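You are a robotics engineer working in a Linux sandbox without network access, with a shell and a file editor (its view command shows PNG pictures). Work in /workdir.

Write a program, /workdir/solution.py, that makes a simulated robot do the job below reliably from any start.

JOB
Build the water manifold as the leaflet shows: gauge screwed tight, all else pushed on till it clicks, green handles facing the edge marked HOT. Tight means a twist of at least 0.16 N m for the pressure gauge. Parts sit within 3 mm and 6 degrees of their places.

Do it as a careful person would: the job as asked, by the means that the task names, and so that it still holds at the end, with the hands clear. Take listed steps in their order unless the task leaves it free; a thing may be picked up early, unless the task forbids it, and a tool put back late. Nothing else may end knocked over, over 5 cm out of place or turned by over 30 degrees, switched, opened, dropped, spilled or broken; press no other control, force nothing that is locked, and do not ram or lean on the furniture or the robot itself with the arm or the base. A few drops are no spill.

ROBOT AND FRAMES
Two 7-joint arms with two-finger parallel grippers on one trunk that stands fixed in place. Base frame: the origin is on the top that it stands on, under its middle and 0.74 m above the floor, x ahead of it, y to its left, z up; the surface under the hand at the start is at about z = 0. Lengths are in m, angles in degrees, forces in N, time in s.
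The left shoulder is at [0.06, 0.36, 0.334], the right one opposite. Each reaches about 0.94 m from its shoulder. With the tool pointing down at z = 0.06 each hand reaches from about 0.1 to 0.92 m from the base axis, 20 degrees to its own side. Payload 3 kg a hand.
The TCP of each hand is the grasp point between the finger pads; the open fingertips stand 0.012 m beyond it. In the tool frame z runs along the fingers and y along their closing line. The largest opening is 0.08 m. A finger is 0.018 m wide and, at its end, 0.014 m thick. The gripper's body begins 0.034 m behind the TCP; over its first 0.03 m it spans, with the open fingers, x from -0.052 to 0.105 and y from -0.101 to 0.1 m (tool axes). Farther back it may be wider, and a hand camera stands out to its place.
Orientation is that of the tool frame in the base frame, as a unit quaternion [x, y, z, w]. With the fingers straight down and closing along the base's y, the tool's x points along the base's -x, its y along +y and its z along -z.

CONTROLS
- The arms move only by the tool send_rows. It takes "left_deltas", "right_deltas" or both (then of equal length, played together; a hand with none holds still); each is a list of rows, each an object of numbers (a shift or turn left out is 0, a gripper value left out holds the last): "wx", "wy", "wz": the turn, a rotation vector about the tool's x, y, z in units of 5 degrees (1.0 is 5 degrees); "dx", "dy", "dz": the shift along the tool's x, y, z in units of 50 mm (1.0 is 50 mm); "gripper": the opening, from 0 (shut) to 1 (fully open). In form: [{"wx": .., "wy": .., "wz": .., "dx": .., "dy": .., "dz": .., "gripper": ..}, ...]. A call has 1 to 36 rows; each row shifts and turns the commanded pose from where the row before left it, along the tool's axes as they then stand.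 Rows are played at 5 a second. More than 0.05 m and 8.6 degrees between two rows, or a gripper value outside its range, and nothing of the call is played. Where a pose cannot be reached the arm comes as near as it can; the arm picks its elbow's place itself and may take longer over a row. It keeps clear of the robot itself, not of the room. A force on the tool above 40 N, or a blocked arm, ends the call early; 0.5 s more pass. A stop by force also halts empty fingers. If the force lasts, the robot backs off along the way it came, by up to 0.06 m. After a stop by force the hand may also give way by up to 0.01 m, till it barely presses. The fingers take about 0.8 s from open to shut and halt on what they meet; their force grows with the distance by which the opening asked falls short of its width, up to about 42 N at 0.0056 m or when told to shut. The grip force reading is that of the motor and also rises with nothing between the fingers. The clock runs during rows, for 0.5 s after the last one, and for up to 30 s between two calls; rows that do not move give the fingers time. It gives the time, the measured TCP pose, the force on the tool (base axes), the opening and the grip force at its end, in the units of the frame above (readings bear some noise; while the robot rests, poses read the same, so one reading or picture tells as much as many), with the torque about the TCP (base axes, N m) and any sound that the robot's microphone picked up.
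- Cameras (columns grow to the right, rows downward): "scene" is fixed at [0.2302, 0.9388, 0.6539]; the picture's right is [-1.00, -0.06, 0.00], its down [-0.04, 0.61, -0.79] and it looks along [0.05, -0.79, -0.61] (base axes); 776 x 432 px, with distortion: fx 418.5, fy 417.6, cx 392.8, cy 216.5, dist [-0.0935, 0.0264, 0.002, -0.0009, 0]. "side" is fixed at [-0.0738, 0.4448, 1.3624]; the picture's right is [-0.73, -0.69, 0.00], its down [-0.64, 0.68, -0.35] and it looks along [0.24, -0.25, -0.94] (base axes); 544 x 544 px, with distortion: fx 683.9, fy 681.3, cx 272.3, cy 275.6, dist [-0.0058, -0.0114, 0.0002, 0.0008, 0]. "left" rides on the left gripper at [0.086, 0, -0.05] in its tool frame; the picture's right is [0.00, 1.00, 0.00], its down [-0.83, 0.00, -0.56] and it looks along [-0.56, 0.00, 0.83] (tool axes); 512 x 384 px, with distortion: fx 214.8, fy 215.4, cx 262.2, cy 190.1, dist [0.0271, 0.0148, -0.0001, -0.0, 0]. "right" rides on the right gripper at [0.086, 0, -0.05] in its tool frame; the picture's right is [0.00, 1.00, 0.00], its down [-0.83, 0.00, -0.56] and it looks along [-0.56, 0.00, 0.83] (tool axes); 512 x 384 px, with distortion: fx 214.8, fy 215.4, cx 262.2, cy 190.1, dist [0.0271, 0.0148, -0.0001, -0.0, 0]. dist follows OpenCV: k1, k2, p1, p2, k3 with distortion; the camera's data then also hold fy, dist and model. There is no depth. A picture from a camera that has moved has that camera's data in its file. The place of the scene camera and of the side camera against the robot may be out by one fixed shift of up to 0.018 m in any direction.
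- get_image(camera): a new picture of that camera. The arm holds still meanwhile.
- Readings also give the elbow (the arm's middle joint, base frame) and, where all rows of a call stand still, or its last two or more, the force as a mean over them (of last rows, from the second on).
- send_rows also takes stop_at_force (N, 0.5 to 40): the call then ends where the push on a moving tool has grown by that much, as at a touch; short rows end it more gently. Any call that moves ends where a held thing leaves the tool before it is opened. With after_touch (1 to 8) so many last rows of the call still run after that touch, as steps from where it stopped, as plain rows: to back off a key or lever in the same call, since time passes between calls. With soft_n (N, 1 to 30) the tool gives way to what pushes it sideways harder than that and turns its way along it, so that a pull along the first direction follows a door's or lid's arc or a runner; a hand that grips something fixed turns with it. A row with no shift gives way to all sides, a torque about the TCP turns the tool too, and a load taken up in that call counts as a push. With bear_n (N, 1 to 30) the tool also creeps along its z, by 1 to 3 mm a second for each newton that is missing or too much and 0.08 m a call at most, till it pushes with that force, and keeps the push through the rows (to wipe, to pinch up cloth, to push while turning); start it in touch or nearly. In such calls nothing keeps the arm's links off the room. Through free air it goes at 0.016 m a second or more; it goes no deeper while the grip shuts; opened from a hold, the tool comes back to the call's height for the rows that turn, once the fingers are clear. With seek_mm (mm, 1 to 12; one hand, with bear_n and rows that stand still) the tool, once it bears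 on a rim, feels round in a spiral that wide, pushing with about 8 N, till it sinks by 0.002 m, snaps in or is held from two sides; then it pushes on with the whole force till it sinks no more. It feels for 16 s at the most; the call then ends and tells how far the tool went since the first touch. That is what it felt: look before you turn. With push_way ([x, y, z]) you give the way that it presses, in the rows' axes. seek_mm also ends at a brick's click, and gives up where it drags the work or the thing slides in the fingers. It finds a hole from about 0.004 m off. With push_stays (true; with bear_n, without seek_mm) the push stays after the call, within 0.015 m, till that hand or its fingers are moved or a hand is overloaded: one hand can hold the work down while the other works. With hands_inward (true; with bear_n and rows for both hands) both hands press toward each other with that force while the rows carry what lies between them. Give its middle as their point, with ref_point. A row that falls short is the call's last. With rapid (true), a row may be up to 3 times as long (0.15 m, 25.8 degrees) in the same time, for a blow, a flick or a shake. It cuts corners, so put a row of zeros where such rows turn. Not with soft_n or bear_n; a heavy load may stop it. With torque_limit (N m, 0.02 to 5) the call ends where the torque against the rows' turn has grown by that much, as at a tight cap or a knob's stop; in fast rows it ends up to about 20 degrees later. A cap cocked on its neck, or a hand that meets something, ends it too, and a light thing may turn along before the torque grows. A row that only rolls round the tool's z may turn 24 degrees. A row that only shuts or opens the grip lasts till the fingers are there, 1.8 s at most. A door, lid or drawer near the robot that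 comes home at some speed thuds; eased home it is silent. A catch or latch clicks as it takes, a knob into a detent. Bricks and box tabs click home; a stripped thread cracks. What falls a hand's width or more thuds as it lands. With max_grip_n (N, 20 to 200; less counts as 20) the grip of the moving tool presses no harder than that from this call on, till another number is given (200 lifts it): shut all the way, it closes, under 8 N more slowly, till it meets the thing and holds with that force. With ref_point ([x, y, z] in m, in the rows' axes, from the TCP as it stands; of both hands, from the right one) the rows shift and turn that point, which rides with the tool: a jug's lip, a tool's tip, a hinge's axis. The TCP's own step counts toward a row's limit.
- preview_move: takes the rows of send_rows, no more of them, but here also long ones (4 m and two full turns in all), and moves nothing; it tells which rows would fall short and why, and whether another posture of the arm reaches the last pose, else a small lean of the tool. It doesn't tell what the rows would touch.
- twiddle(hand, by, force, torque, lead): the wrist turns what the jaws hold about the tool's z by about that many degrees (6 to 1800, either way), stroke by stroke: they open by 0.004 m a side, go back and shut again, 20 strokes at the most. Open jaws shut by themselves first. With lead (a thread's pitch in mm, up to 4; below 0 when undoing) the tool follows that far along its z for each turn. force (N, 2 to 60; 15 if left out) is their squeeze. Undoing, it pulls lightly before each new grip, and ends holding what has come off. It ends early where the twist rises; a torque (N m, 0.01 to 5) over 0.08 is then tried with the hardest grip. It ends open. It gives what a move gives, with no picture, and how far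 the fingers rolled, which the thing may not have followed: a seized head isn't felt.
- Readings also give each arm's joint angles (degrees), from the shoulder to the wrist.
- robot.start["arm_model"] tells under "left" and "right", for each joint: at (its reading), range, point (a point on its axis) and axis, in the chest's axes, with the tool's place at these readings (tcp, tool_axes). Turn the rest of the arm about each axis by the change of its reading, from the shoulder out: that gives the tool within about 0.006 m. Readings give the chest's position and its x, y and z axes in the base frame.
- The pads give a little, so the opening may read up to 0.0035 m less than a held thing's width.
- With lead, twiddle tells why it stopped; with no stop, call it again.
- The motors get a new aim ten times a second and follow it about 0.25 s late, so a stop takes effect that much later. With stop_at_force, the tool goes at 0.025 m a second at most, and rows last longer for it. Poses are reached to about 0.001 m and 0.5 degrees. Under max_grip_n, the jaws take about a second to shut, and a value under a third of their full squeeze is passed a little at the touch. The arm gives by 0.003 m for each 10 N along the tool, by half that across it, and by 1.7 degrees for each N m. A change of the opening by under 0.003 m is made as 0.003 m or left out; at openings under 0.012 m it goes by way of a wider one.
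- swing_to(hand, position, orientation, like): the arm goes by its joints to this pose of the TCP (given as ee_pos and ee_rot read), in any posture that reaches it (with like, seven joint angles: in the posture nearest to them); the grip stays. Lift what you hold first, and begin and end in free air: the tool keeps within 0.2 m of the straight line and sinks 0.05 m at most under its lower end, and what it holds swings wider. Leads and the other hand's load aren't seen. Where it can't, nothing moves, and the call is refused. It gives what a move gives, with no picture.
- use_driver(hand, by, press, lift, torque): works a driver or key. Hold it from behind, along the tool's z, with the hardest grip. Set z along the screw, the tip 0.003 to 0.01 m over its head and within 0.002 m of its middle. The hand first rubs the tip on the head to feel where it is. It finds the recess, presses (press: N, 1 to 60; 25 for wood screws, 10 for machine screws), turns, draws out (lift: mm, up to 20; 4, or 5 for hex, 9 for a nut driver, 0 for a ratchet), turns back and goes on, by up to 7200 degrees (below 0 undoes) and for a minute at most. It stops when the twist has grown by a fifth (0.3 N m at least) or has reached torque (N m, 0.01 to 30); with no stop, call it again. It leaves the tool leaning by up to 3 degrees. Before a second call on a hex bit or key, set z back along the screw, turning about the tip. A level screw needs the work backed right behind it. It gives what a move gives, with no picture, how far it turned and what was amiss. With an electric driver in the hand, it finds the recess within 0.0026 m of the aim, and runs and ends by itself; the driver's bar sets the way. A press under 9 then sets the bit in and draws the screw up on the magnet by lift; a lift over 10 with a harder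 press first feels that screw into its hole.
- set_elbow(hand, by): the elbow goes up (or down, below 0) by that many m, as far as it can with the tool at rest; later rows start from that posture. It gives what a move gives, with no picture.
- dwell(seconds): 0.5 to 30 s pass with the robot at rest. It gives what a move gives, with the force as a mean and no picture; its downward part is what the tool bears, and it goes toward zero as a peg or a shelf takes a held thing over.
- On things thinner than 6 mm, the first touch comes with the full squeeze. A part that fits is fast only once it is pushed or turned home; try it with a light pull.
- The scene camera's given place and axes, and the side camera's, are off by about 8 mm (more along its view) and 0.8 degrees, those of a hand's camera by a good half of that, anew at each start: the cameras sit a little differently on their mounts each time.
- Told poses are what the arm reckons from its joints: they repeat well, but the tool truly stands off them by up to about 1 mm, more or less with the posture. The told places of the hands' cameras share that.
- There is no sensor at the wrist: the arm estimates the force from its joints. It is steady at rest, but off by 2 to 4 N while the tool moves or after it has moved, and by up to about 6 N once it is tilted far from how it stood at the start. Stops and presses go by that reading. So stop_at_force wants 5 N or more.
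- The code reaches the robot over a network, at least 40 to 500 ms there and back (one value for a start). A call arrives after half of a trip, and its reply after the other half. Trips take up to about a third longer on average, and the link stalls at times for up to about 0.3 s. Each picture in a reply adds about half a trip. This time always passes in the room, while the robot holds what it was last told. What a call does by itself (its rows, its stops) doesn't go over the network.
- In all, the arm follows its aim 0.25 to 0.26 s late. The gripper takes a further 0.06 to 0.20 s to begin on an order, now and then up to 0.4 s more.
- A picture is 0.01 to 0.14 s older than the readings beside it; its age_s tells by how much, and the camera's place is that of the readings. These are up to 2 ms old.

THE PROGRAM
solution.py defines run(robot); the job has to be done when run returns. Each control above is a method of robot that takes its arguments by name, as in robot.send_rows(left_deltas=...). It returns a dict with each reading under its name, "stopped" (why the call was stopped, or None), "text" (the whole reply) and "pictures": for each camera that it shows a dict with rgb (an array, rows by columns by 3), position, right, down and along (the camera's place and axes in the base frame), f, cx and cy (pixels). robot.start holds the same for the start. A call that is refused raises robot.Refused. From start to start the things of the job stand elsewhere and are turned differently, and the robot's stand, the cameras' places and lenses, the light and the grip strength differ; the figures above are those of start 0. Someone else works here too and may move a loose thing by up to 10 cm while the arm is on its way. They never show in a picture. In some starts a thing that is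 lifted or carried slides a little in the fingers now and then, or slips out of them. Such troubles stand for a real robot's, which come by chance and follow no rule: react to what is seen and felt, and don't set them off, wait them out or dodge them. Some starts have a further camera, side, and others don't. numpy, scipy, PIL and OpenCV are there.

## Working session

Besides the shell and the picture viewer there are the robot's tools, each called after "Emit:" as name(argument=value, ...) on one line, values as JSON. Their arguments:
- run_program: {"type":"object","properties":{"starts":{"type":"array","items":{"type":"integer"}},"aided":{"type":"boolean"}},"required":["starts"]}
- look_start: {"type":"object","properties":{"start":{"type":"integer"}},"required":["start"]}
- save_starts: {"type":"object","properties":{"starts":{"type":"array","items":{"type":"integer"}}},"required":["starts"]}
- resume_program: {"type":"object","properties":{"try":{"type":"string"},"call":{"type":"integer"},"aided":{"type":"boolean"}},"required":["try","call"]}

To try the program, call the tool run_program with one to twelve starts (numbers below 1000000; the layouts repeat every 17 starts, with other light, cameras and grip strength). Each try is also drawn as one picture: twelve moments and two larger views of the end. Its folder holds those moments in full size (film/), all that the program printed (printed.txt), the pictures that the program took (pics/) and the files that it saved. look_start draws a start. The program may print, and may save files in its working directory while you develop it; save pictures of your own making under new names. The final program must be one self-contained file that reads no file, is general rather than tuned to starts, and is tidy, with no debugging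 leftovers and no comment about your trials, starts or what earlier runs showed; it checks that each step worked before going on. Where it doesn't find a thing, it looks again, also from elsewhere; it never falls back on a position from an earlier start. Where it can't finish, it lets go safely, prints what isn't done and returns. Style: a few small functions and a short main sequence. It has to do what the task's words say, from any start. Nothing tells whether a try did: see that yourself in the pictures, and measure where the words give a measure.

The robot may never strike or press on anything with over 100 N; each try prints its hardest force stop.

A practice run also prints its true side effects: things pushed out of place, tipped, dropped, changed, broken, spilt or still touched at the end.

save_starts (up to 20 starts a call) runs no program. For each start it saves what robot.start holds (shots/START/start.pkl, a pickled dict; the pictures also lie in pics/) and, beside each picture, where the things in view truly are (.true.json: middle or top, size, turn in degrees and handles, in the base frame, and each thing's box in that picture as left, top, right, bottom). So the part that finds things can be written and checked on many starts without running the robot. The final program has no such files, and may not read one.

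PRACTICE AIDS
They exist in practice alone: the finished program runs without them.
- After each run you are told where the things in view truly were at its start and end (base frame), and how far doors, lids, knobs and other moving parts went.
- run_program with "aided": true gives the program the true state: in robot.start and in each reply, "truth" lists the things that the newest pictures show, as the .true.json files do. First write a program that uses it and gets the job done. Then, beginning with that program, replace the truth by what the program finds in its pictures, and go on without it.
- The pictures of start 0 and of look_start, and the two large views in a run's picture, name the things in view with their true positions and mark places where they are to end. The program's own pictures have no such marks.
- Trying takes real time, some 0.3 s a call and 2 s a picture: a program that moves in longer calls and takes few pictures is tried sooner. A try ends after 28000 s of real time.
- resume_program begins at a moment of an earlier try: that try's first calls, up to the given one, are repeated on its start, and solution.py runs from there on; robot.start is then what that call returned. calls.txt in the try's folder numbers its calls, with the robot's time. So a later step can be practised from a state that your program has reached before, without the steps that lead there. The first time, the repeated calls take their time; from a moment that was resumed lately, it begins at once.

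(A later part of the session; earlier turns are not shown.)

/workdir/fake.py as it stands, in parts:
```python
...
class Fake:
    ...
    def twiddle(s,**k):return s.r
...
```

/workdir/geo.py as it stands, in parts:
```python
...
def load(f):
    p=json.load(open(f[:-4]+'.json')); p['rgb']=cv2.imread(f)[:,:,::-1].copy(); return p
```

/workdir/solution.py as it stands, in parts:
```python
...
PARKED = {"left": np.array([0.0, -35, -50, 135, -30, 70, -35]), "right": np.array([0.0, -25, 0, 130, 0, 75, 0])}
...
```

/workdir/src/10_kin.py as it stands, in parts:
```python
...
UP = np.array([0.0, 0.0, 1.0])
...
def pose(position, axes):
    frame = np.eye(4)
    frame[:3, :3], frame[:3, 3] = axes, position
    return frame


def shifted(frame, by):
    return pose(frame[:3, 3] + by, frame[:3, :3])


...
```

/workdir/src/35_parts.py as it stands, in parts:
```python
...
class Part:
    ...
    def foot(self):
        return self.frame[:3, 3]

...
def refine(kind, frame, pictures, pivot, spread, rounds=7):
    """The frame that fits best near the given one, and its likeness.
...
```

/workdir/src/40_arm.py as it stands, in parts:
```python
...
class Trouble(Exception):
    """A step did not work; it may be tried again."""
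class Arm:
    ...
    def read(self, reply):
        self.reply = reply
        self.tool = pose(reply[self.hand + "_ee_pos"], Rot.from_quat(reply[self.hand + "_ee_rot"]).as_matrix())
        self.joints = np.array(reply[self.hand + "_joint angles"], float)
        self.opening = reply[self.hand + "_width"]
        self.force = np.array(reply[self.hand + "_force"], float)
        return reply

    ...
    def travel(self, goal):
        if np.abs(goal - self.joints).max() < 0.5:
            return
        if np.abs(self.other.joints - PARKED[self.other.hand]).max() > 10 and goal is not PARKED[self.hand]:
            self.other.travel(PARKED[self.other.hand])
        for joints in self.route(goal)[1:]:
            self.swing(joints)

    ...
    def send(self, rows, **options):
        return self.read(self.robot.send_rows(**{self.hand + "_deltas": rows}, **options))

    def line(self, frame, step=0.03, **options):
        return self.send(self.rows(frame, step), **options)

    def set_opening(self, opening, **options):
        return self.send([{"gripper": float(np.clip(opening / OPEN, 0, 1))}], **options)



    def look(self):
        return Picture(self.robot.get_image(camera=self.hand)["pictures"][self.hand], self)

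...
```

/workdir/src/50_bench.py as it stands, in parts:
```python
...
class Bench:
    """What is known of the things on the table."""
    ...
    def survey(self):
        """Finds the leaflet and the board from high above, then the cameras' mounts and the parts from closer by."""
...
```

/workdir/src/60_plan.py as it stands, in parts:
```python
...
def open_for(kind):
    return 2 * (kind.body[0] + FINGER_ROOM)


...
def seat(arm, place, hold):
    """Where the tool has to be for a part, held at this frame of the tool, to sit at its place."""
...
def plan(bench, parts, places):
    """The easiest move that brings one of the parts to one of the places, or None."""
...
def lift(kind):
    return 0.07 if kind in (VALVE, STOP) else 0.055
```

```bash
cd /workdir; cat src/40_arm.py src/50_bench.py src/60_plan.py
```

```text
# ---------------------------------------------------------------- moving an arm

PARKED = {"left": np.array([0.0, -35, -50, 135, -30, 70, -35]), "right": np.array([0.0, -25, 0, 130, 0, 75, 0])}
OPEN = 0.08
SIGHT_LINE = unit(np.array([-0.4, 0.0, 0.92]))  # in tool axes: the middle of what the fingers leave free to see
LOW_AIR = Box(np.zeros(3), np.eye(3), (3, 3, 0.05))  # not travelled through, as things get moved about in it


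class Trouble(Exception):
    """A step did not work; it may be tried again."""


class Arm:
    def __init__(self, robot, hand, bench):
        self.robot, self.hand, self.bench = robot, hand, bench
        self.mount_error = np.zeros(6)
        self.load = None  # the part in the fingers, with its frame in the tool's
        self.board = None
        self.read(robot.start)
        camera = robot.start["pictures"][hand]
        self.lens_at = (camera["position"] - self.tool[:3, 3]) @ self.tool[:3, :3]

    @property
    def other(self):
        return self.bench.arms[HANDS[self.hand == "right"]]

    def read(self, reply):
        self.reply = reply
        self.tool = pose(reply[self.hand + "_ee_pos"], Rot.from_quat(reply[self.hand + "_ee_rot"]).as_matrix())
        self.joints = np.array(reply[self.hand + "_joint angles"], float)
        self.opening = reply[self.hand + "_width"]
        self.force = np.array(reply[self.hand + "_force"], float)
        return reply

    def tool_balls(self, opening=None):
        balls = hand_balls(self.opening if opening is None else opening)
        return balls if self.load is None else np.vstack([balls, self.load.balls()])

    def clearance(self, joints, tool_balls, solids, other_joints=None):
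        """Free room round the arm in each posture, beyond what the robot itself keeps free."""
        balls = arm_balls(self.hand, joints, tool_balls)
        other = self.other.joints if other_joints is None else other_joints
        far = balls[:, 20:len(LINK_BALLS) + len(PALM_BALLS) + 2 * len(FINGER_BALLS)]
        return np.min([room_gap(balls[:, 10:], solids), ball_gap(far, FEET) - FOOT_ROOM,
                       ball_gap(far[:, 3:], balls[:, :11]) - SELF_ROOM,
                       ball_gap(balls[:, 5:], arm_balls(self.other.hand, other, hand_balls(OPEN))[0, 1:]) - ARM_ROOM], 0)

    def posture_for(self, frames, tool_balls, solids, room=0.002):
        """The best posture at the first tool frame from which the arm can follow all of them, and its cost."""
        track = np.stack([postures(self.hand, f[:3, 3], f[:3, :3]) for f in frames], 1)
        margin = joint_margin(track).min(1)
        usable = (margin > 3) & (np.abs(np.diff(track, axis=1)).max((1, 2), initial=0) < 25)
        track, margin = track[usable], margin[usable]
        first = np.abs(track[:, 0])
        cost = 0.15 * np.maximum(15 - margin, 0) + 0.008 * first[:, [2, 4]].sum(1) + 0.004 * first[:, [0, 6]].sum(1)
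        for k in np.argsort(cost)[:24:3]:
            if self.clearance(track[k], tool_balls, solids, PARKED[self.other.hand]).min() > room:
                return track[k, 0], cost[k]
        return None, np.inf

    def route(self, goal):
        """Postures that lead to the goal by straight, free joint moves (two trees grown toward each other)."""
        solids, balls = self.bench.solids() + [LOW_AIR], self.tool_balls()
        ends = np.array([self.joints, goal])
        at_ends = self.clearance(ends, balls, solids)

        def free(a, b):
            steps = np.linspace(a, b, int(np.abs(b - a).max() / 2) + 2)
            away = np.abs(steps[:, None] - ends).max(2)
            need = np.minimum(0.02, (np.minimum(at_ends, 0.02) - 0.002 + 0.001 * np.maximum(away - 2, 0)).min(1))
            return all((self.clearance(steps[k::4], balls, solids) >= need[k::4]).all() for k in range(min(4, len(steps))))

        rng = np.random.default_rng(int(self.reply["time_s"] * 10))
        trees, path = ([[ends[0]]], [[ends[1]]]), list(ends)
        for attempt in itertools.count():
            if attempt == 0 and free(*ends):
                break
            if attempt > 1500:
                raise Trouble("no free way for the %s arm" % self.hand)
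            side = attempt % 2
            aim = ends[0] + rng.uniform(-0.2, 1.2) * (ends[1] - ends[0]) + rng.normal(0, rng.uniform(10, 50), 7)
            aim = np.clip(aim, JOINT_RANGE[:, 0] + 4, JOINT_RANGE[:, 1] - 4)
            branch = min(trees[side], key=lambda b: np.linalg.norm(b[-1] - aim))
            node = branch[-1] + (aim - branch[-1]) * min(1, 45 / np.linalg.norm(aim - branch[-1]))
            if free(branch[-1], node):
                trees[side].append(branch + [node])
                facing = min(trees[1 - side], key=lambda b: np.linalg.norm(b[-1] - node))
                if free(node, facing[-1]):
                    path = (branch + [node] + facing[::-1])[::1 - 2 * side]
                    break
        short, k = [path[0]], 0
        while k < len(path) - 1:
            k = next(j for j in range(len(path) - 1, k, -1) if j == k + 1 or free(path[k], path[j]))
            short.append(path[k])
        return short

    def swing(self, joints, splits=3):
        """One straight joint move, halved where it is long or the robot refuses it."""
        frame = link_frames(self.hand, joints)[0, 7]
        if np.abs(joints - self.joints).max() <= 70 or not splits:
            try:
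                reply = self.read(self.robot.swing_to(
                    hand=self.hand, position=frame[:3, 3].tolist(), like=joints.tolist(),
                    orientation=Rot.from_matrix(frame[:3, :3]).as_quat().tolist()))
                if reply["stopped"]:
                    raise Trouble(reply["stopped"])
                return
            except self.robot.Refused as refusal:
                if not splits:
                    raise Trouble(str(refusal))
        self.swing((self.joints + joints) / 2, splits - 1)
        self.swing(joints, splits - 1)

    def travel(self, goal):
        if np.abs(goal - self.joints).max() < 0.5:
            return
        if np.abs(self.other.joints - PARKED[self.other.hand]).max() > 10 and goal is not PARKED[self.hand]:
            self.other.travel(PARKED[self.other.hand])
        for joints in self.route(goal)[1:]:
            self.swing(joints)

    def rows(self, frame, step=0.03):
        """Rows that lead the tool straight to the frame."""
        axes, way = self.tool[:3, :3], frame[:3, 3] - self.tool[:3, 3]
        spin = Rot.from_matrix(axes.T @ frame[:3, :3]).as_rotvec(degrees=True)
        count = int(min(30, np.ceil(max(np.linalg.norm(way) / step, np.linalg.norm(spin) / 7, 1))))
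        rows = []
        for _ in range(count):
            values = np.r_[axes.T @ way / count / 0.05, spin / count / 5]
            rows.append(dict(zip(("dx", "dy", "dz", "wx", "wy", "wz"), values.tolist())))
            axes = axes @ Rot.from_rotvec(spin / count, degrees=True).as_matrix()
        return rows

    def send(self, rows, **options):
        return self.read(self.robot.send_rows(**{self.hand + "_deltas": rows}, **options))

    def line(self, frame, step=0.03, **options):
        return self.send(self.rows(frame, step), **options)

    def set_opening(self, opening, **options):
        return self.send([{"gripper": float(np.clip(opening / OPEN, 0, 1))}], **options)



    def look(self):
        return Picture(self.robot.get_image(camera=self.hand)["pictures"][self.hand], self)

    def look_at(self, point, distance, attitudes):
        """A picture of the point, taken in the first of the attitudes (yaw, lean) that the arm can reach."""
        for yaw, lean in attitudes:
            axes = attitude(yaw * MIRROR[self.hand], lean)
            frame = pose(point - axes @ (self.lens_at + distance * SIGHT_LINE), axes)
            joints, cost = self.posture_for([frame], self.tool_balls(), self.bench.solids(), room=0.015)
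            if cost < 2.6:
                self.travel(joints)
                return [self.look()]
        return []

# ---------------------------------------------------------------- the bench

@dataclass(eq=False)
class Place:
    """Where a part belongs: on which port, at what height its foot meets it, and how much deeper it is home."""
    kind: Kind
    bar: str
    number: int
    mouth: float = PORT_TOP
    depth: float = 0.019

    def __str__(self):
        return "%s on %s port %d" % (self.kind.name, self.bar, self.number)

    def frame(self, board):
        return board @ pose(port(self.bar, self.number) * [1, 1, 0] + (self.mouth - self.depth) * UP, turn(UP, 180))


def leaflet_steps():
    valves = {"cold": (2, 3, 4), "hot": (2, 4, 5)}
    return [[Place(GAUGE, "cold", 6, depth=0.01)],
            [Place(STOP, "cold", 5), Place(STOP, "hot", 3), Place(STOP, "hot", 6)],
            *([Place(VALVE, bar, n) for n in valves[bar]] for bar in ("cold", "hot")),
            [Place(ARRESTOR, "cold", 1), Place(ARRESTOR, "hot", 1)],
            *([Place(kind, bar, n, mouth=0.12) for n in valves[bar]] for kind, bar in ((BLUE_STUB, "cold"), (RED_STUB, "hot")))]


FROM_ABOVE = [(0, 30), (0, 15), (30, 30), (-30, 30), (90, 30), (0, 0), (-90, 30), (180, 15)]
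SURE = 0.26  # the likeness from which a part counts as seen


class Bench:
    """What is known of the things on the table."""

    def __init__(self, robot):
        self.arms = {hand: Arm(robot, hand, self) for hand in HANDS}
        self.steps = leaflet_steps()
        self.loose, self.fitted, self.fixtures = [], [], []
        self.unseen = [Box(np.array([0.62, 0.15, 0.0]), np.eye(3), (0.32, 0.45, 0.27)),
                       Box(np.array([0.4, 0.15, 0.0]), np.eye(3), (0.27, 0.5, 0.11))]

    @property
    def board(self):
        return self.arms["right"].board

    def solids(self, but=None):
        parts = [solid for part in self.loose + self.fitted if part is not but for solid in part.solids()]
        return [TABLE] + TRUNK + WORKSPACE_SIDES + self.unseen + self.fixtures + parts

    def missing(self, kind):
        held = [arm.load for arm in self.arms.values() if arm.load]
        return sum(place.kind is kind for places in self.steps for place in places) - sum(p.kind is kind for p in self.loose + held)

    def survey(self):
        """Finds the leaflet and the board from high above, then the cameras' mounts and the parts from closer by."""
        right = self.arms["right"]
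        high = [p for y in (-0.05, 0.1, 0.25) for p in right.look_at(np.array([0.36, y, 0]), 0.41, [(0, 15), (0, 25)])]
        board = calibrate(right, high, find_board(high))
        self.unseen[0] = find_leaflet(high, high)
        pictures = []
        for arm in self.arms.values():
            near = placed(board, [0, 0, PORT_TOP]) - [0, 0.05 * MIRROR[arm.hand], 0]
            views = [p for distance, attitudes in (
                (0.2, [(0, 30), (0, 15)]), (0.17, [(90, 30), (90, 15), (60, 15)]), (0.2, [(170, 15), (150, 0)]),
                (0.17, [(-60, 15), (-60, 0), (-40, 15)])) for p in arm.look_at(near, distance, attitudes)]
            arm.board = board = calibrate(arm, views + [p for p in high if p.arm is arm], board)
            pictures += views + self.look_round(arm)
        self.fixtures = [find_leaflet(high, high + pictures)] + board_solids(self.board)
        self.take_stock(pictures)
        self.fixtures += [Box(part.foot * [1, 1, 0], self.board[:3, :3], (0.028, 0.028, 0.02))
                          for part in self.loose if part.kind not in (VALVE, STOP)]
        self.unseen = []

    def look_round(self, arm):
        """Pictures of the table round the board's end on the arm's side."""
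        side = -MIRROR[arm.hand] * np.sign(arm.board[1, 1])
        aims = placed(arm.board, [(0.085, 0.28 * side, 0.05), (-0.115, 0.28 * side, 0.05), (-0.015, 0.37 * side, 0.05)])
        return [p for aim in aims for p in arm.look_at(aim, 0.23, FROM_ABOVE)]

    def take_stock(self, pictures):
        """Forgets the loose parts that the pictures show to be gone, and finds those that are missing."""
        self.loose = [part for part in self.loose if not self.gone(part, pictures)]
        for kind in KINDS:
            if self.missing(kind) > 0:
                points = grid(level(WORK_AREA[0]), WORK_AREA[1], 0.003)
                taken = [self.fixtures[1]] + [part.solids()[0] for part in self.loose] + TRUNK
                free = room_gap(np.concatenate([points + 0.01 * UP, 0 * points[..., :1]], -1)[..., None, :], taken) > 0.008
                found = sorted(standing_parts(kind, pictures, points, free), key=lambda f: -f[1])
                self.loose += [Part(kind, frame) for frame, score in found[:self.missing(kind)] if score > SURE]

    def gone(self, part, pictures):
        top = placed(part.frame, [0, 0, part.kind.length])
        clear = [p for p in pictures if p.sample(p.open_view(), grid(level(top), 0.02, 0.01)).min() == 1
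                 and angle_between(p.camera[:3, 3] - top, UP) < 50]
        return bool(clear) and likeness(part.kind, part.frame[None], clear, 0.0015)[0] < 0.15


def board_solids(board):
    solids = [Box(board[:3, 3], board[:3, :3], (0.11, 0.2, 0.018))]
    for bar, x in BAR_X.items():
        solids.append(Box(placed(board, [x, 0, 0.037]), board[:3, :3], (0.016, 0.18, 0.02)))
        solids += [Rod(placed(board, port(bar, n) * [1, 1, 0]), UP, 0.0095, PORT_TOP) for n in range(1, 7)]
    return solids


# ---------------------------------------------------------------- planning a move

FINGER_ROOM, HOVER = 0.008, 0.03


@dataclass
class Station:
    """A tool frame, the frame above it from which it is reached, and the arm's posture there."""
    tool: np.ndarray
    above: np.ndarray
    joints: np.ndarray
    cost: float


@dataclass
class Move:
    arm: Arm
    part: Part
    grasp: Station
    place: Place


def open_for(kind):
    return 2 * (kind.body[0] + FINGER_ROOM)


def best_station(arm, tools, rise, balls, solids, costs=None, enough=3):
    """The best of the tool frames that the arm can reach straight from above, or None."""
    costs = np.zeros(len(tools)) if costs is None else costs
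    at = carried(balls, np.array(tools))
    room = np.minimum(room_gap(at, solids), ball_gap(at, FEET) - FOOT_ROOM)
    costs = costs + 150 * np.maximum(0.008 - room, 0)
    stations = []
    for k in np.argsort(costs):
        if room[k] > 0.002 and len(stations) < enough:
            track = [shifted(tools[k], h * UP) for h in np.linspace(rise, 0, 4)]
            joints, cost = arm.posture_for(track, balls, solids)
            if joints is not None:
                stations.append(Station(tools[k], track[0], joints, cost + costs[k]))
    return min(stations, key=lambda s: s.cost, default=None)


def seat(arm, place, hold):
    """Where the tool has to be for a part, held at this frame of the tool, to sit at its place."""
    spins = [0] if place.kind.handle else np.arange(0, 360, 15)
    tools = [place.frame(arm.board) @ pose(np.zeros(3), turn(UP, spin)) @ np.linalg.inv(hold) for spin in spins]
    balls = hand_balls(open_for(place.kind))
    if place.kind is GAUGE:
        balls = np.vstack([np.c_[balls[:, :3] @ turn(UP, spin), balls[:, 3]] for spin in range(0, 360, 30)])
    costs = np.array([0.004 * angle_between(tool[:3, 0], -arm.board[:3, 0]) for tool in tools])
    return best_station(arm, tools, place.depth + HOVER, balls, arm.bench.solids(), costs)


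def grasps(part):
    """Groups of tool frames that hold a standing part, with what speaks against each; a group holds it alike."""
    kind, centre = part.kind, placed(part.frame, [0, 0, part.kind.grip_at])
    facing = np.degrees(np.arctan2(-part.frame[1, 0], -part.frame[0, 0]))
    for lean in [0] if kind is GAUGE else [0, 15, 30, -15, -30, 42, -42]:
        against = 0.015 * abs(lean) + 0.4 * (lean < 0) + 1.0 * (abs(lean) > 30)
        if kind.handle:
            for spin, cost in ((0, 0), (20, 0.8), (-20, 0.8), (35, 1.5), (-35, 1.5), (180, 3), (150, 4), (210, 4)):
                yield [pose(centre, attitude(facing + spin, lean))], against + cost
        else:
            yield [pose(centre, attitude(yaw, lean)) for yaw in range(0, 360, 10)], against


def plan(bench, parts, places):
    """The easiest move that brings one of the parts to one of the places, or None."""
    best, least = None, np.inf
    options = [(against, part, tools) for part in parts for tools, against in grasps(part)]
    seats = {}
    for against, part, tools in sorted(options, key=lambda option: option[0]):
        for arm in bench.arms.values():
            if against + 1.2 > least:
                return best
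            grasp = best_station(arm, tools, lift(part.kind), hand_balls(open_for(part.kind)), bench.solids(but=part))
            if grasp is None:
                continue
            hold = np.linalg.inv(grasp.tool) @ part.frame
            for rank, place in enumerate(places):
                key = (arm, place, *np.round(hold[:3, 2], 2), *np.round(hold[:3, 0] * bool(part.kind.handle), 2))
                if key not in seats:
                    seats[key] = seat(arm, place, hold)
                if seats[key] and against + grasp.cost + seats[key].cost + rank < least:
                    best, least = Move(arm, part, grasp, place), against + grasp.cost + seats[key].cost + rank
    return best


def lift(kind):
    return 0.07 if kind in (VALVE, STOP) else 0.055
```

```bash
cd /workdir; cat mk.sh dev.py fake.py dry.py tplan.py; cat p5lib.py | head -120; ls runs; cat solution.py | tail -40
```

```text
#!/bin/bash
# usage: mk.sh file...   (concatenate into solution.py)
cat "$@" > /workdir/solution.py
import glob
exec(''.join(open(f).read() for f in sorted(glob.glob('/workdir/src/[0-8]*.py'))))
np.set_printoptions(suppress=True,linewidth=200,precision=3)
A=np.array
import json,types,pickle,time
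MOUNT=None
def load_run(d,skip0=True):
    global MOUNT
    st=pickle.load(open('/workdir/shots/0/start.pkl','rb'));p=st['pictures']['right']
    MOUNT=pose([.0864,0,-.0505],np.transpose([[0,1,0],[-.827,0,-.562],[-.562,0,.827]]))
    arms={h:types.SimpleNamespace(hand=h,mount_error=np.zeros(6),opening=.08,tool=None) for h in HANDS};P=[]
    for f in sorted(glob.glob(d+'/pics/*t.png')):
        if skip0 and '/000_' in f:continue
        j=json.load(open(f[:-4]+'.json'));j['rgb']=cv2.imread(f)[:,:,::-1];a=arms[f[:-4].split('_')[-1]]
        a.tool=pose(j['position'],np.transpose([j['right'],j['down'],j['along']]))@np.linalg.inv(MOUNT)
        P.append(Picture(j,a));P[-1].name=f
    return arms,P
def show(ims,cols,name='a',sc=1):
    ims=[np.dstack([i]*3)*255 if i.ndim==2 else (i[...,::-1]*118 if i.dtype!=np.uint8 else i) for i in ims]
    h=max(i.shape[0] for i in ims)+1;w=max(i.shape[1] for i in ims)+1;M=np.zeros((h*((len(ims)+cols-1)//cols),w*cols,3),'u1')
    for k,i in enumerate(ims):r,c=divmod(k,cols);M[r*h:r*h+i.shape[0],c*w:c*w+i.shape[1]]=i.clip(0,255)
    cv2.imwrite(f'/workdir/v/{name}.png',cv2.resize(M,None,fx=sc,fy=sc,interpolation=cv2.INTER_AREA if sc<1 else cv2.INTER_NEAREST))
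def truth(s):
    import fake;return fake.Fake(s%17,globals()).start['truth']
def overlay(p,lines,centre,half=60,sc=4,dots=()):
    c=p.project(centre).round().astype(int);M=np.float32([[sc,0,-(c[0]-half)*sc],[0,sc,-(c[1]-half)*sc]])
    im=cv2.warpAffine((p.rgb[...,::-1]*118).clip(0,255).astype('u1'),M,(2*half*sc,2*half*sc),flags=cv2.INTER_CUBIC)
    for l in lines:
        u=(p.project(l)-c+half)*sc
        if np.abs(u).max()<9000:cv2.polylines(im,[(u*16).astype(np.int32)],False,(255,255,0),1,cv2.LINE_AA,4)
    for d,col in dots:
        for u in ((p.project(d)-c+half)*sc).reshape(-1,2):cv2.circle(im,tuple(int(x) for x in u.clip(-99,9999)),1,col,-1)
    return im
def circ(F,z,r):
    t=np.linspace(0,2*np.pi,50);return placed(F,np.c_[r*np.cos(t),r*np.sin(t),z+0*t])
E11=np.r_[A([9.06,.81,8.54])/1e3,np.radians([.21,-.02,.3])]
import pickle,json,numpy as np
class Fake:
    """kinematics-only stand-in"""
    class Refused(Exception):pass
    def __init__(s,n,G):
        s.G=G;s.start=pickle.load(open(f'/workdir/shots/{n}/start.pkl','rb'))
        tr={}
        import glob
        for f in glob.glob(f'/workdir/shots/{n}/**/*.true.json',recursive=True):
            d=json.load(open(f));d=d if isinstance(d,list) else d.get('things',d)
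            for t in d:
                c=t.get('centre') or t.get('middle');tr[tuple(np.round(c,3))]=dict(t,centre=c)
        s.start['truth']=list(tr.values());s.r=dict(s.start);s.r['stopped']=None;s.r['text']='';s.calls=0
    def put(s,h,j):
        f=s.G['link_frames'](h,j)[0,7];s.r=dict(s.r);s.calls+=1
        s.r[h+'_joint angles']=list(j);s.r[h+'_ee_pos']=f[:3,3].tolist();s.r[h+'_ee_rot']=s.G['Rot'].from_matrix(f[:3,:3]).as_quat().tolist();s.r['time_s']+=1.5;return s.r
    def swing_to(s,hand,position,orientation,like):return s.put(hand,np.array(like))
    def get_image(s,camera):return {}
    def twiddle(s,**k):return s.r
    def send_rows(s,**k):
        G=s.G
        for h in('left','right'):
            if h+'_deltas' in k:
                j=np.array(s.r[h+'_joint angles']);f=G['link_frames'](h,j)[0,7];p,R=f[:3,3].copy(),f[:3,:3]
                for r in k[h+'_deltas']:
                    p=p+R@np.array([r.get(a,0) for a in('dx','dy','dz')])*.05;R=R@G['Rot'].from_rotvec(np.array([r.get(a,0) for a in('wx','wy','wz')])*5,degrees=True).as_matrix()
                    if 'gripper' in r:s.r=dict(s.r);s.r[h+'_width']=max(r['gripper']*.08,.026)
                    J=G['postures'](h,p,R);d=np.nan_to_num(np.abs(J-j).sum(1),nan=1e9);j=J[d.argmin()]
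                s.put(h,j)
        return s.r
import sys,fake
G={};exec(compile(open('solution.py').read(),'solution.py','exec'),G);G['run'](fake.Fake(int(sys.argv[1]),G))
from dev import *
import fake,sys
def world(s):
    r=fake.Fake(s,globals());b=Bench(r);b.unseen=[]
    for a in b.arms.values():a.board=level(A([.315,.19,0]));a.read(r.put(a.hand,PARKED[a.hand]))
    R=turn(UP,0)@turn([0,1,0],30);L=pickle.load(open('leaf.pkl','rb'))
    b.fixtures=[Box(*L[s]) if s in L else Box(A([.5,.2,0])+R@[.06,0,.155],R,(.064,.17,.155))]+board_solids(b.board)
    for t in r.start['truth']:
        k=next(k for k in KINDS if all(w in t['name'] for w in k.name.split()));R=turn(UP,t['yaw']-90)
        b.loose.append(Part(k,pose(A(t['centre'])*[1,1,0]-.0055*R[:,0]*(k is VALVE),R)))
    b.loose.append(Part(GAUGE,level(A([.37,-.195,.008]))))
    if b.missing(STOP):b.loose.append(Part(STOP,level(A([.42,.45,0]))))
    b.fixtures+=[Box(p.foot*[1,1,0],np.eye(3),(.028,.028,.02)) for p in b.loose if p.kind not in(VALVE,STOP)]
    return b
def att(T):
    R=T[:3,:3];return round(np.degrees(np.arctan2(-R[0,1],R[1,1]))),round(np.degrees(np.arcsin(R[2,0])))
if __name__=='__main__':
  for s in map(int,sys.argv[1:]):
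    b=world(s);o=[];t=time.time()
    for places in b.steps:
        while places:
            parts=[p for p in b.loose if p.kind is places[0].kind];m=plan(b,parts,places)
            if m is None:
                o.append(f'FAIL {places[0]} {[(p.foot[:2]*1e3).round().tolist() for p in parts]}');b.loose.remove(parts[0]);pl=places.pop(0)
            else:
                st=seat(m.arm,m.place,np.linalg.inv(m.grasp.tool)@m.part.frame);pl=m.place
                o.append(f'{m.arm.hand[0]}{pl.bar[0]}{pl.number}{att(m.grasp.tool)}>{att(st.tool)[0]}'.replace(' ','')+(f'[{m.grasp.cost:.1f},{st.cost:.1f}]' if max(m.grasp.cost,st.cost)>2 else ''));b.loose.remove(m.part);places.remove(pl)
            b.fitted.append(Part(pl.kind,pl.frame(b.board)))
    print(s,round(time.time()-t),' '.join(o))
A=np.array;I=np.eye(3)
class Bench:
    def solids(s): return [TABLE]+TRUNK+WORKSPACE_SIDES+s.fix+list(s.parts.values())
def say(a,n):
    t=a.reply['text'].split('\n');ex=[l for l in t if not l.startswith(("left","right","chest","time_s"))];ex=[l[:95] for l in ex]
    print(n,'t',a.reply['time_s'],(a.tool[:3,3]*1e3).round(1),'F',a.force,'T',a.reply[a.hand+'_wrist_torque'],'w',a.opening,a.reply[a.hand+'_grip_force'],ex)
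def pic(a): a.robot.get_image(camera=a.hand)
def setup(robot):
    np.set_printoptions(suppress=True,linewidth=200,precision=3)
    b=Bench();b.arms={h:Arm(robot,h,b) for h in HANDS}
    b.fix=[Box(A([.315,.19,.009]),I,(.11,.2,.009)),Box(A([.285,.555,.01]),I,(.08,.05,.01)),Box(A([.305,-.195,.01]),I,(.095,.026,.01))]
    for x in(.267,.363):
        b.fix.append(Box(A([x,.19,.037]),I,(.016,.18,.02)))
        b.fix+=[Rod(A([x,.045+.058*k,0]),UP,.009,.079) for k in range(6)]
    R=turn([0,1,0],30);b.fix.append(Box(A([.5,.17,0])+R@A([.01,0,.15]),R,(.01,.25,.15)))
    b.parts={}
    for i,t in enumerate(robot.start['truth']):
        c=A(t['centre']);c[2]=0
        if 'valve' in t['name']:y=np.radians(t['yaw']-90);c-=.0055*A([np.cos(y),np.sin(y),0])
        b.parts[tuple(np.round(c[:2]*1000).astype(int).tolist())]=Rod(c,UP,t['size'][0]/2,t['size'][2])
    b.parts[370,-195]=Rod(A([.37,-.195,0]),UP,.025,.055)
    return b
def near(b,x,y):
    k=min(b.parts,key=lambda k:np.hypot(k[0]-x,k[1]-y));return b.parts.pop(k)
def reach(a,frames,op=None):
    j,c=a.posture_for(frames,hand_balls(op or a.opening),a.bench.solids());print('posture',None if j is None else j.round(),round(c,2));a.travel(j)
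def pick(a,part,z,R,up=.08,op=.05):
    g=pose(part.foot+z*UP,R);a.set_opening(op)
    reach(a,[shifted(g,h*UP) for h in np.linspace(up,0,5)]);pic(a)
    a.line(g);a.set_opening(0);say(a,'grip');pic(a);a.line(shifted(g,up*UP));pic(a)
    a.load=A([(*(R.T@((h-z)*UP)),part.radius) for h in np.linspace(part.radius*.5,part.length-part.radius,6)])
def push(a,at,z,R,off=(0,0,0),F=30):
    g=pose(A(at)+z*UP+A(off)/1e3,R)
    reach(a,[shifted(g,h*UP) for h in np.linspace(.035,-.015,4)]);pic(a)
    a.line(shifted(g,.006*UP));say(a,'above');pic(a)
    a.line(shifted(g,-.025*UP),step=.003,stop_at_force=6);say(a,'touch')
    a.send([{'dx':0.}]*3,bear_n=F,seek_mm=4,push_way=(R.T@-UP).tolist());say(a,'seek');pic(a)
    a.line(shifted(a.tool,.003*UP),step=.003);say(a,'pull')
    a.set_opening(a.opening+.012);say(a,'open');a.load=None
    a.line(shifted(a.tool,.05*UP));pic(a)
002_start0
003_start0
004_start11
005_start11
006_start11
007_start11
008_start11
009_start11
010_start11
011_start11
012_start11
013_start17
013_start18
013_start19
013_start20
013_start21
013_start22
013_start23
013_start24
013_start27
013_start32
            values = np.r_[axes.T @ way / count / 0.05, spin / count / 5]
            rows.append(dict(zip(("dx", "dy", "dz", "wx", "wy", "wz"), values.tolist())))
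            axes = axes @ Rot.from_rotvec(spin / count, degrees=True).as_matrix()
        return rows

    def send(self, rows, **options):
        return self.read(self.robot.send_rows(**{self.hand + "_deltas": rows}, **options))

    def line(self, frame, step=0.03, **options):
        return self.send(self.rows(frame, step), **options)

    def set_opening(self, opening, **options):
        return self.send([{"gripper": float(np.clip(opening / OPEN, 0, 1))}], **options)


A=np.array;I=np.eye(3)
LENS=A([.086,0,-.05]);SIGHT=unit(A([-.40,0,.92]))
class Bench:
    def solids(s): return [TABLE]+TRUNK+WORKSPACE_SIDES+s.fix
def look(a,aim,dist,atts):
    for y,l in atts:
        R=attitude(y,l);f=pose(A(aim)-R@(LENS+dist*SIGHT),R)
        j,c=a.posture_for([f],hand_balls(OPEN),a.bench.solids(),room=.015)
        if j is not None and c<2.6:
            a.travel(j);a.robot.get_image(camera=a.hand);print(a.hand[0],y,l,round(c,1),end=' | ',file=LOG);return
    print(a.hand,aim,atts[0],'none',end=' | ',file=LOG)
import sys
LOG=sys.stdout if 'dry' in sys.argv[0] else open('log.txt','w')
def run(robot):
    b=Bench();b.arms={h:Arm(robot,h,b) for h in HANDS};L,R=b.arms['left'],b.arms['right']
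    b.fix=[Box(A([.6,.15,0]),I,(.3,.45,.27)),Box(A([.35,.15,0]),I,(.27,.5,.11))]
    b.fix[1]=Box(A([.4,.15,0]),I,(.27,.5,.11))
    L.travel(PARKED['left'])
    for y in(-.05,.1,.25):look(R,(.36,y,0),.41,[(0,15),(0,25)])
    T=turn([0,1,0],30);b.fix[0]=Box(A([.44,.17,0])+T@A([.01,0,.15]),T,(.01,.32,.15))
    for a,s in((R,1),(L,-1)):
        c=A([.315,.19-.05*s,.079])
        look(a,c,.2,[(0,30),(0,15)]);look(a,c,.17,[(90*s,30),(90*s,15),(60*s,15)]);look(a,c,.2,[(170*s,15),(150*s,0),(130*s,0)]);look(a,c,.17,[(-60*s,15),(-60*s,0),(-40*s,15)])
        for x,d in((.4,.28),(.2,.28),(.3,.37)):
            look(a,(x,.19-d*s,.05),.23,[(0,30),(0,15),(30*s,30),(-30*s,30),(90*s,30)])
```

View /workdir/start0/pics/000_scene.png

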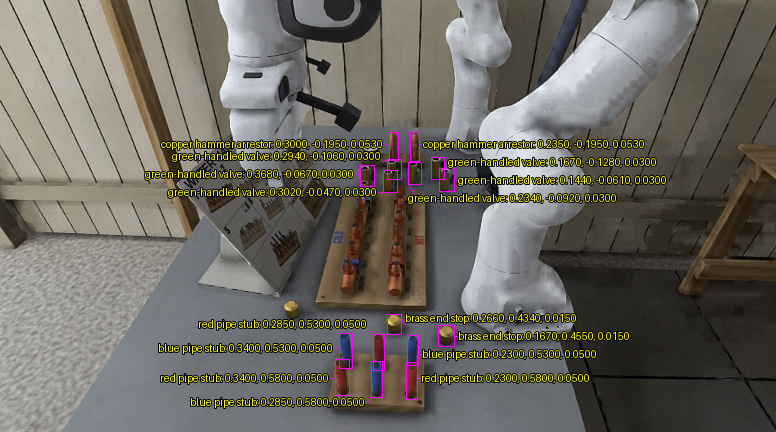

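View /workdir/start0/pics/000_side.png

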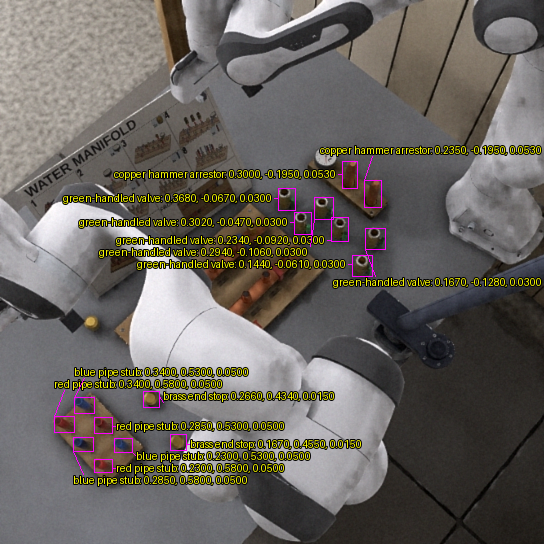

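```bash
cd /workdir; cat > src/70_work.py <<'EOF'

# ---------------------------------------------------------------- handling the parts

GENTLE = 12  # N: moves near things end at this force
PUSH = 30  # N: what a push fit is pressed with
TIGHT, THREAD_LEAD = 0.28, 1.4  # N m and mm a turn
STILL = [{"dx": 0.0}] * 3


def ease_to(arm, frame):
    if arm.line(frame, stop_at_force=GENTLE)["stopped"]:
        raise Trouble("the %s hand met something" % arm.hand)


def pick(move):
    """Takes a standing part, going by one more look from above it."""
    arm, part, kind, bench = move.arm, move.part, move.part.kind, move.arm.bench
    arm.set_opening(open_for(kind))
    arm.travel(move.grasp.joints)
    picture = arm.look()
    frame, score = refine(kind, part.frame, [picture], part.frame, [.002, .002, 0, 0, 0, 5 * bool(kind.handle)])
    note("hover", kind.name, score, part.foot, frame[:3, 3], frame=frame)
    if score < 0.2:
        bench.loose.remove(part)
        raise Trouble("the %s is no longer there" % kind.name)
    tool = frame @ np.linalg.inv(part.frame) @ move.grasp.tool
    part.frame = frame
    arm.line(shifted(tool, lift(kind) * UP))
    ease_to(arm, tool)
    arm.set_opening(0)
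    if abs(arm.opening - 2 * kind.body[0]) > 0.004:
        arm.set_opening(open_for(kind))
        raise Trouble("the fingers missed the %s" % kind.name)
    bench.loose.remove(part)
    hold = np.linalg.inv(arm.tool) @ part.frame
    hold[1, 3] = 0
    arm.load = Part(kind, hold)
    measure_load(arm)
    ease_to(arm, shifted(arm.tool, lift(kind) * UP))
    measure_load(arm)


def measure_load(arm):
    """Looks how the part sits in the fingers."""
    kind, hold = arm.load.kind, arm.load.frame
    pivot = arm.tool @ pose(np.zeros(3), np.transpose([np.cross([0, 1, 0], hold[:3, 2]), [0, 1, 0], hold[:3, 2]]))
    frame, score = refine(kind, arm.tool @ hold, [arm.look()], pivot, [.002, .0007, .002, 0, 3, 4 * bool(kind.handle)])
    change = np.linalg.inv(pivot) @ frame @ np.linalg.inv(arm.tool @ hold) @ pivot
    note("load", score, change[:3, 3] * 1e3, Rot.from_matrix(change[:3, :3]).as_rotvec(degrees=True), frame=frame)


def bring(arm, place):
    """Carries the load to just above its place; gives the tool's frame with the part home."""
    station = seat(arm, place, arm.load.frame)
    if station is None:
        raise Trouble("no room for the hand at the %s" % place)
    arm.travel(station.joints)
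    measure_load(arm)
    ease_to(arm, shifted(station.tool, (place.depth + 0.004) * UP))
    return station.tool


def feel_in(arm, force):
    return arm.send(STILL, bear_n=force, seek_mm=4, push_way=(arm.tool[:3, :3].T @ -UP).tolist())


def push_on(arm, place):
    home = bring(arm, place)
    arm.line(home, step=0.003, stop_at_force=6)
    reply = feel_in(arm, PUSH)
    note("pushed", (arm.tool[:3, 3] - home[:3, 3]) * 1e3)
    measure_load(arm)
    arm.line(shifted(arm.tool, 0.003 * UP))


def screw_in(arm, place):
    home = bring(arm, place)
    arm.line(home, step=0.003, stop_at_force=6)
    feel_in(arm, 8)
    for _ in range(4):
        if arm.read(arm.robot.twiddle(hand=arm.hand, by=720, lead=THREAD_LEAD, torque=TIGHT))["stopped"]:
            break
    note("screwed", (arm.tool[:3, 3] - home[:3, 3]) * 1e3)


def fit(move):
    arm, place, bench = move.arm, move.place, move.arm.bench
    pick(move)
    (screw_in if place.kind is GAUGE else push_on)(arm, place)
    arm.set_opening(max(arm.opening, open_for(place.kind)))
    arm.load = None
    bench.fitted.append(Part(place.kind, place.frame(arm.board)))
    arm.line(shifted(arm.tool, (place.depth + HOVER) * UP))
    note("fitted", place, *refine(place.kind, place.frame(arm.board), [arm.look()], place.frame(arm.board), [0, 0, .003, 0, 0, 4 * bool(place.kind.handle)])[1:])


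def run(robot):
    bench = Bench(robot)
    bench.survey()
    note("stock", [(p.kind.name[:3], *(p.foot[:2] * 1e3).round().astype(int).tolist()) for p in bench.loose])
    for places in bench.steps:
        while places:
            move = plan(bench, [part for part in bench.loose if part.kind is places[0].kind], places)
            if move is None:
                note("NO PLAN", places.pop(0))
                continue
            note("move", move.arm.hand, move.place)
            fit(move)
            places.remove(move.place)
    for arm in bench.arms.values():
        arm.travel(PARKED[arm.hand])
EOF
cat > src/90_log.py <<'EOF'


# ---- development only
import time, traceback, pickle
np.set_printoptions(suppress=True, linewidth=220, precision=3)
LOG = open("log.txt", "w"); TRUTH = []; PICS = [0]; SAVE = []
def note(*a, frame=None):
    a = [round(float(x), 3) if isinstance(x, (float, np.floating)) else x for x in a]
    if frame is not None and TRUTH:
        t = min(TRUTH, key=lambda t: np.linalg.norm(np.array(t["centre"]) - frame[:3, 3] - .02 * frame[:3, 2]))
        a += ["| est", (frame[:3, 3] * 1e3).round(1), round(np.degrees(np.arctan2(frame[1, 0], frame[0, 0])) + 90, 1), "true", t["name"][-8:], (np.array(t["centre"]) * 1e3).round(1), t.get("yaw")]
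    print("##", *a, file=LOG, flush=True)
class Logged:
    def __init__(s, r): s.r = r; s.start = r.start; s.Refused = r.Refused; s.n = 0
    def __getattr__(s, name):
        def call(**k):
            s.n += 1
            try: rep = getattr(s.r, name)(**k)
            except s.r.Refused as e:
                print(s.n, name, "REFUSED", e, file=LOG, flush=True); raise
            if rep.get("truth"): TRUTH[:] = rep["truth"]
            if name == "get_image":
                PICS[0] += 1; print(s.n, "pic", PICS[0], k["camera"], file=LOG, flush=True); return rep
            h = k.get("hand") or ("left" if "left_deltas" in k else "right")
            ex = [l[:230] for l in rep["text"].split("\n") if not l.startswith(("left", "right", "chest", "time_s"))]
            o = {a: b for a, b in k.items() if a not in ("hand", "position", "orientation", "like", "push_way") and "deltas" not in a}
            g = [r["gripper"] for r in k.get(h + "_deltas", []) if "gripper" in r]
            if name != "swing_to" or rep["stopped"]:
                print(s.n, name[:4], h[0], o or "", "g%.2f" % g[-1] if g else "", "t%.0f" % rep["time_s"], (np.array(rep[h + "_ee_pos"]) * 1e3).round(1), "F", np.array(rep[h + "_force"]).round(1), "w", rep[h + "_width"], rep[h + "_grip_force"], ex or "", file=LOG, flush=True)
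            elif ex: print(s.n, "swing", ex, file=LOG, flush=True)
            return rep
        return call
_run = run
def run(robot):
    t = time.process_time()
    try: _run(Logged(robot))
    except BaseException:
        traceback.print_exc(file=LOG); print("CRASH", traceback.format_exc()[-300:])
    print("cpu", round(time.process_time() - t), file=LOG, flush=True)
EOF
./mk.sh src/[0-9]*.py; python -c "import solution"
```

```text
(no output)
```

Emit:
run_program(starts=[1], aided=true)

```text
start 1: the program ran to its end; ended at 916 s after 445 calls; force stops 0; side effects: none; picture: runs/014_start1/film.png
truly, at the start (base frame, m): copper hammer arrestor middle [0.235, -0.195, 0.053], turned -98.0 degrees; green-handled valve middle [0.132, -0.027, 0.03], turned -58.0 degrees; red pipe stub middle [0.23, 0.58, 0.05], turned -90.0 degrees; brass end stop middle [0.244, 0.461, 0.015], turned -90.0 degrees; green-handled valve middle [0.105, -0.109, 0.03], turned -62.0 degrees; red pipe stub middle [0.285, 0.53, 0.05], turned -90.0 degrees; green-handled valve middle [0.231, -0.053, 0.03], turned -95.0 degrees; red pipe stub middle [0.34, 0.58, 0.05], turned -90.0 degrees; brass end stop middle [0.303, 0.458, 0.015], turned -65.0 degrees; copper hammer arrestor middle [0.3, -0.195, 0.053], turned -98.0 degrees; green-handled valve middle [0.297, -0.062, 0.03], turned -70.0 degrees; blue pipe stub middle [0.23, 0.53, 0.05], turned -90.0 degrees; green-handled valve middle [0.477, -0.054, 0.03], turned -62.0 degrees; blue pipe stub middle [0.285, 0.58, 0.05], turned -90.0 degrees; green-handled valve middle [0.408, -0.115, 0.03], turned -72.0 degrees; blue pipe stub middle [0.34, 0.53, 0.05], turned -90.0 degrees
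truly, at the end (base frame, m): copper hammer arrestor middle [0.267, 0.335, 0.114], turned -105.0 degrees; green-handled valve middle [0.261, 0.277, 0.09], turned -95.0 degrees; red pipe stub middle [0.267, 0.103, 0.151], turned -123.0 degrees; brass end stop middle [0.267, 0.045, 0.075], turned 150.0 degrees; green-handled valve middle [0.357, 0.219, 0.09], turned -95.0 degrees; red pipe stub middle [0.267, 0.161, 0.151], turned -111.0 degrees; green-handled valve middle [0.261, 0.104, 0.09], turned -98.0 degrees; red pipe stub middle [0.267, 0.276, 0.151], turned -111.0 degrees; brass end stop middle [0.267, 0.219, 0.075], turned 25.0 degrees; copper hammer arrestor middle [0.363, 0.335, 0.113], turned -100.0 degrees; green-handled valve middle [0.261, 0.162, 0.09], turned -96.0 degrees; blue pipe stub middle [0.362, 0.161, 0.151], turned -130.0 degrees; green-handled valve middle [0.357, 0.162, 0.09], turned -97.0 degrees; blue pipe stub middle [0.363, 0.219, 0.151], turned -149.0 degrees; green-handled valve middle [0.357, 0.278, 0.09], turned -96.0 degrees; blue pipe stub middle [0.363, 0.277, 0.151], turned -148.0 degrees
```

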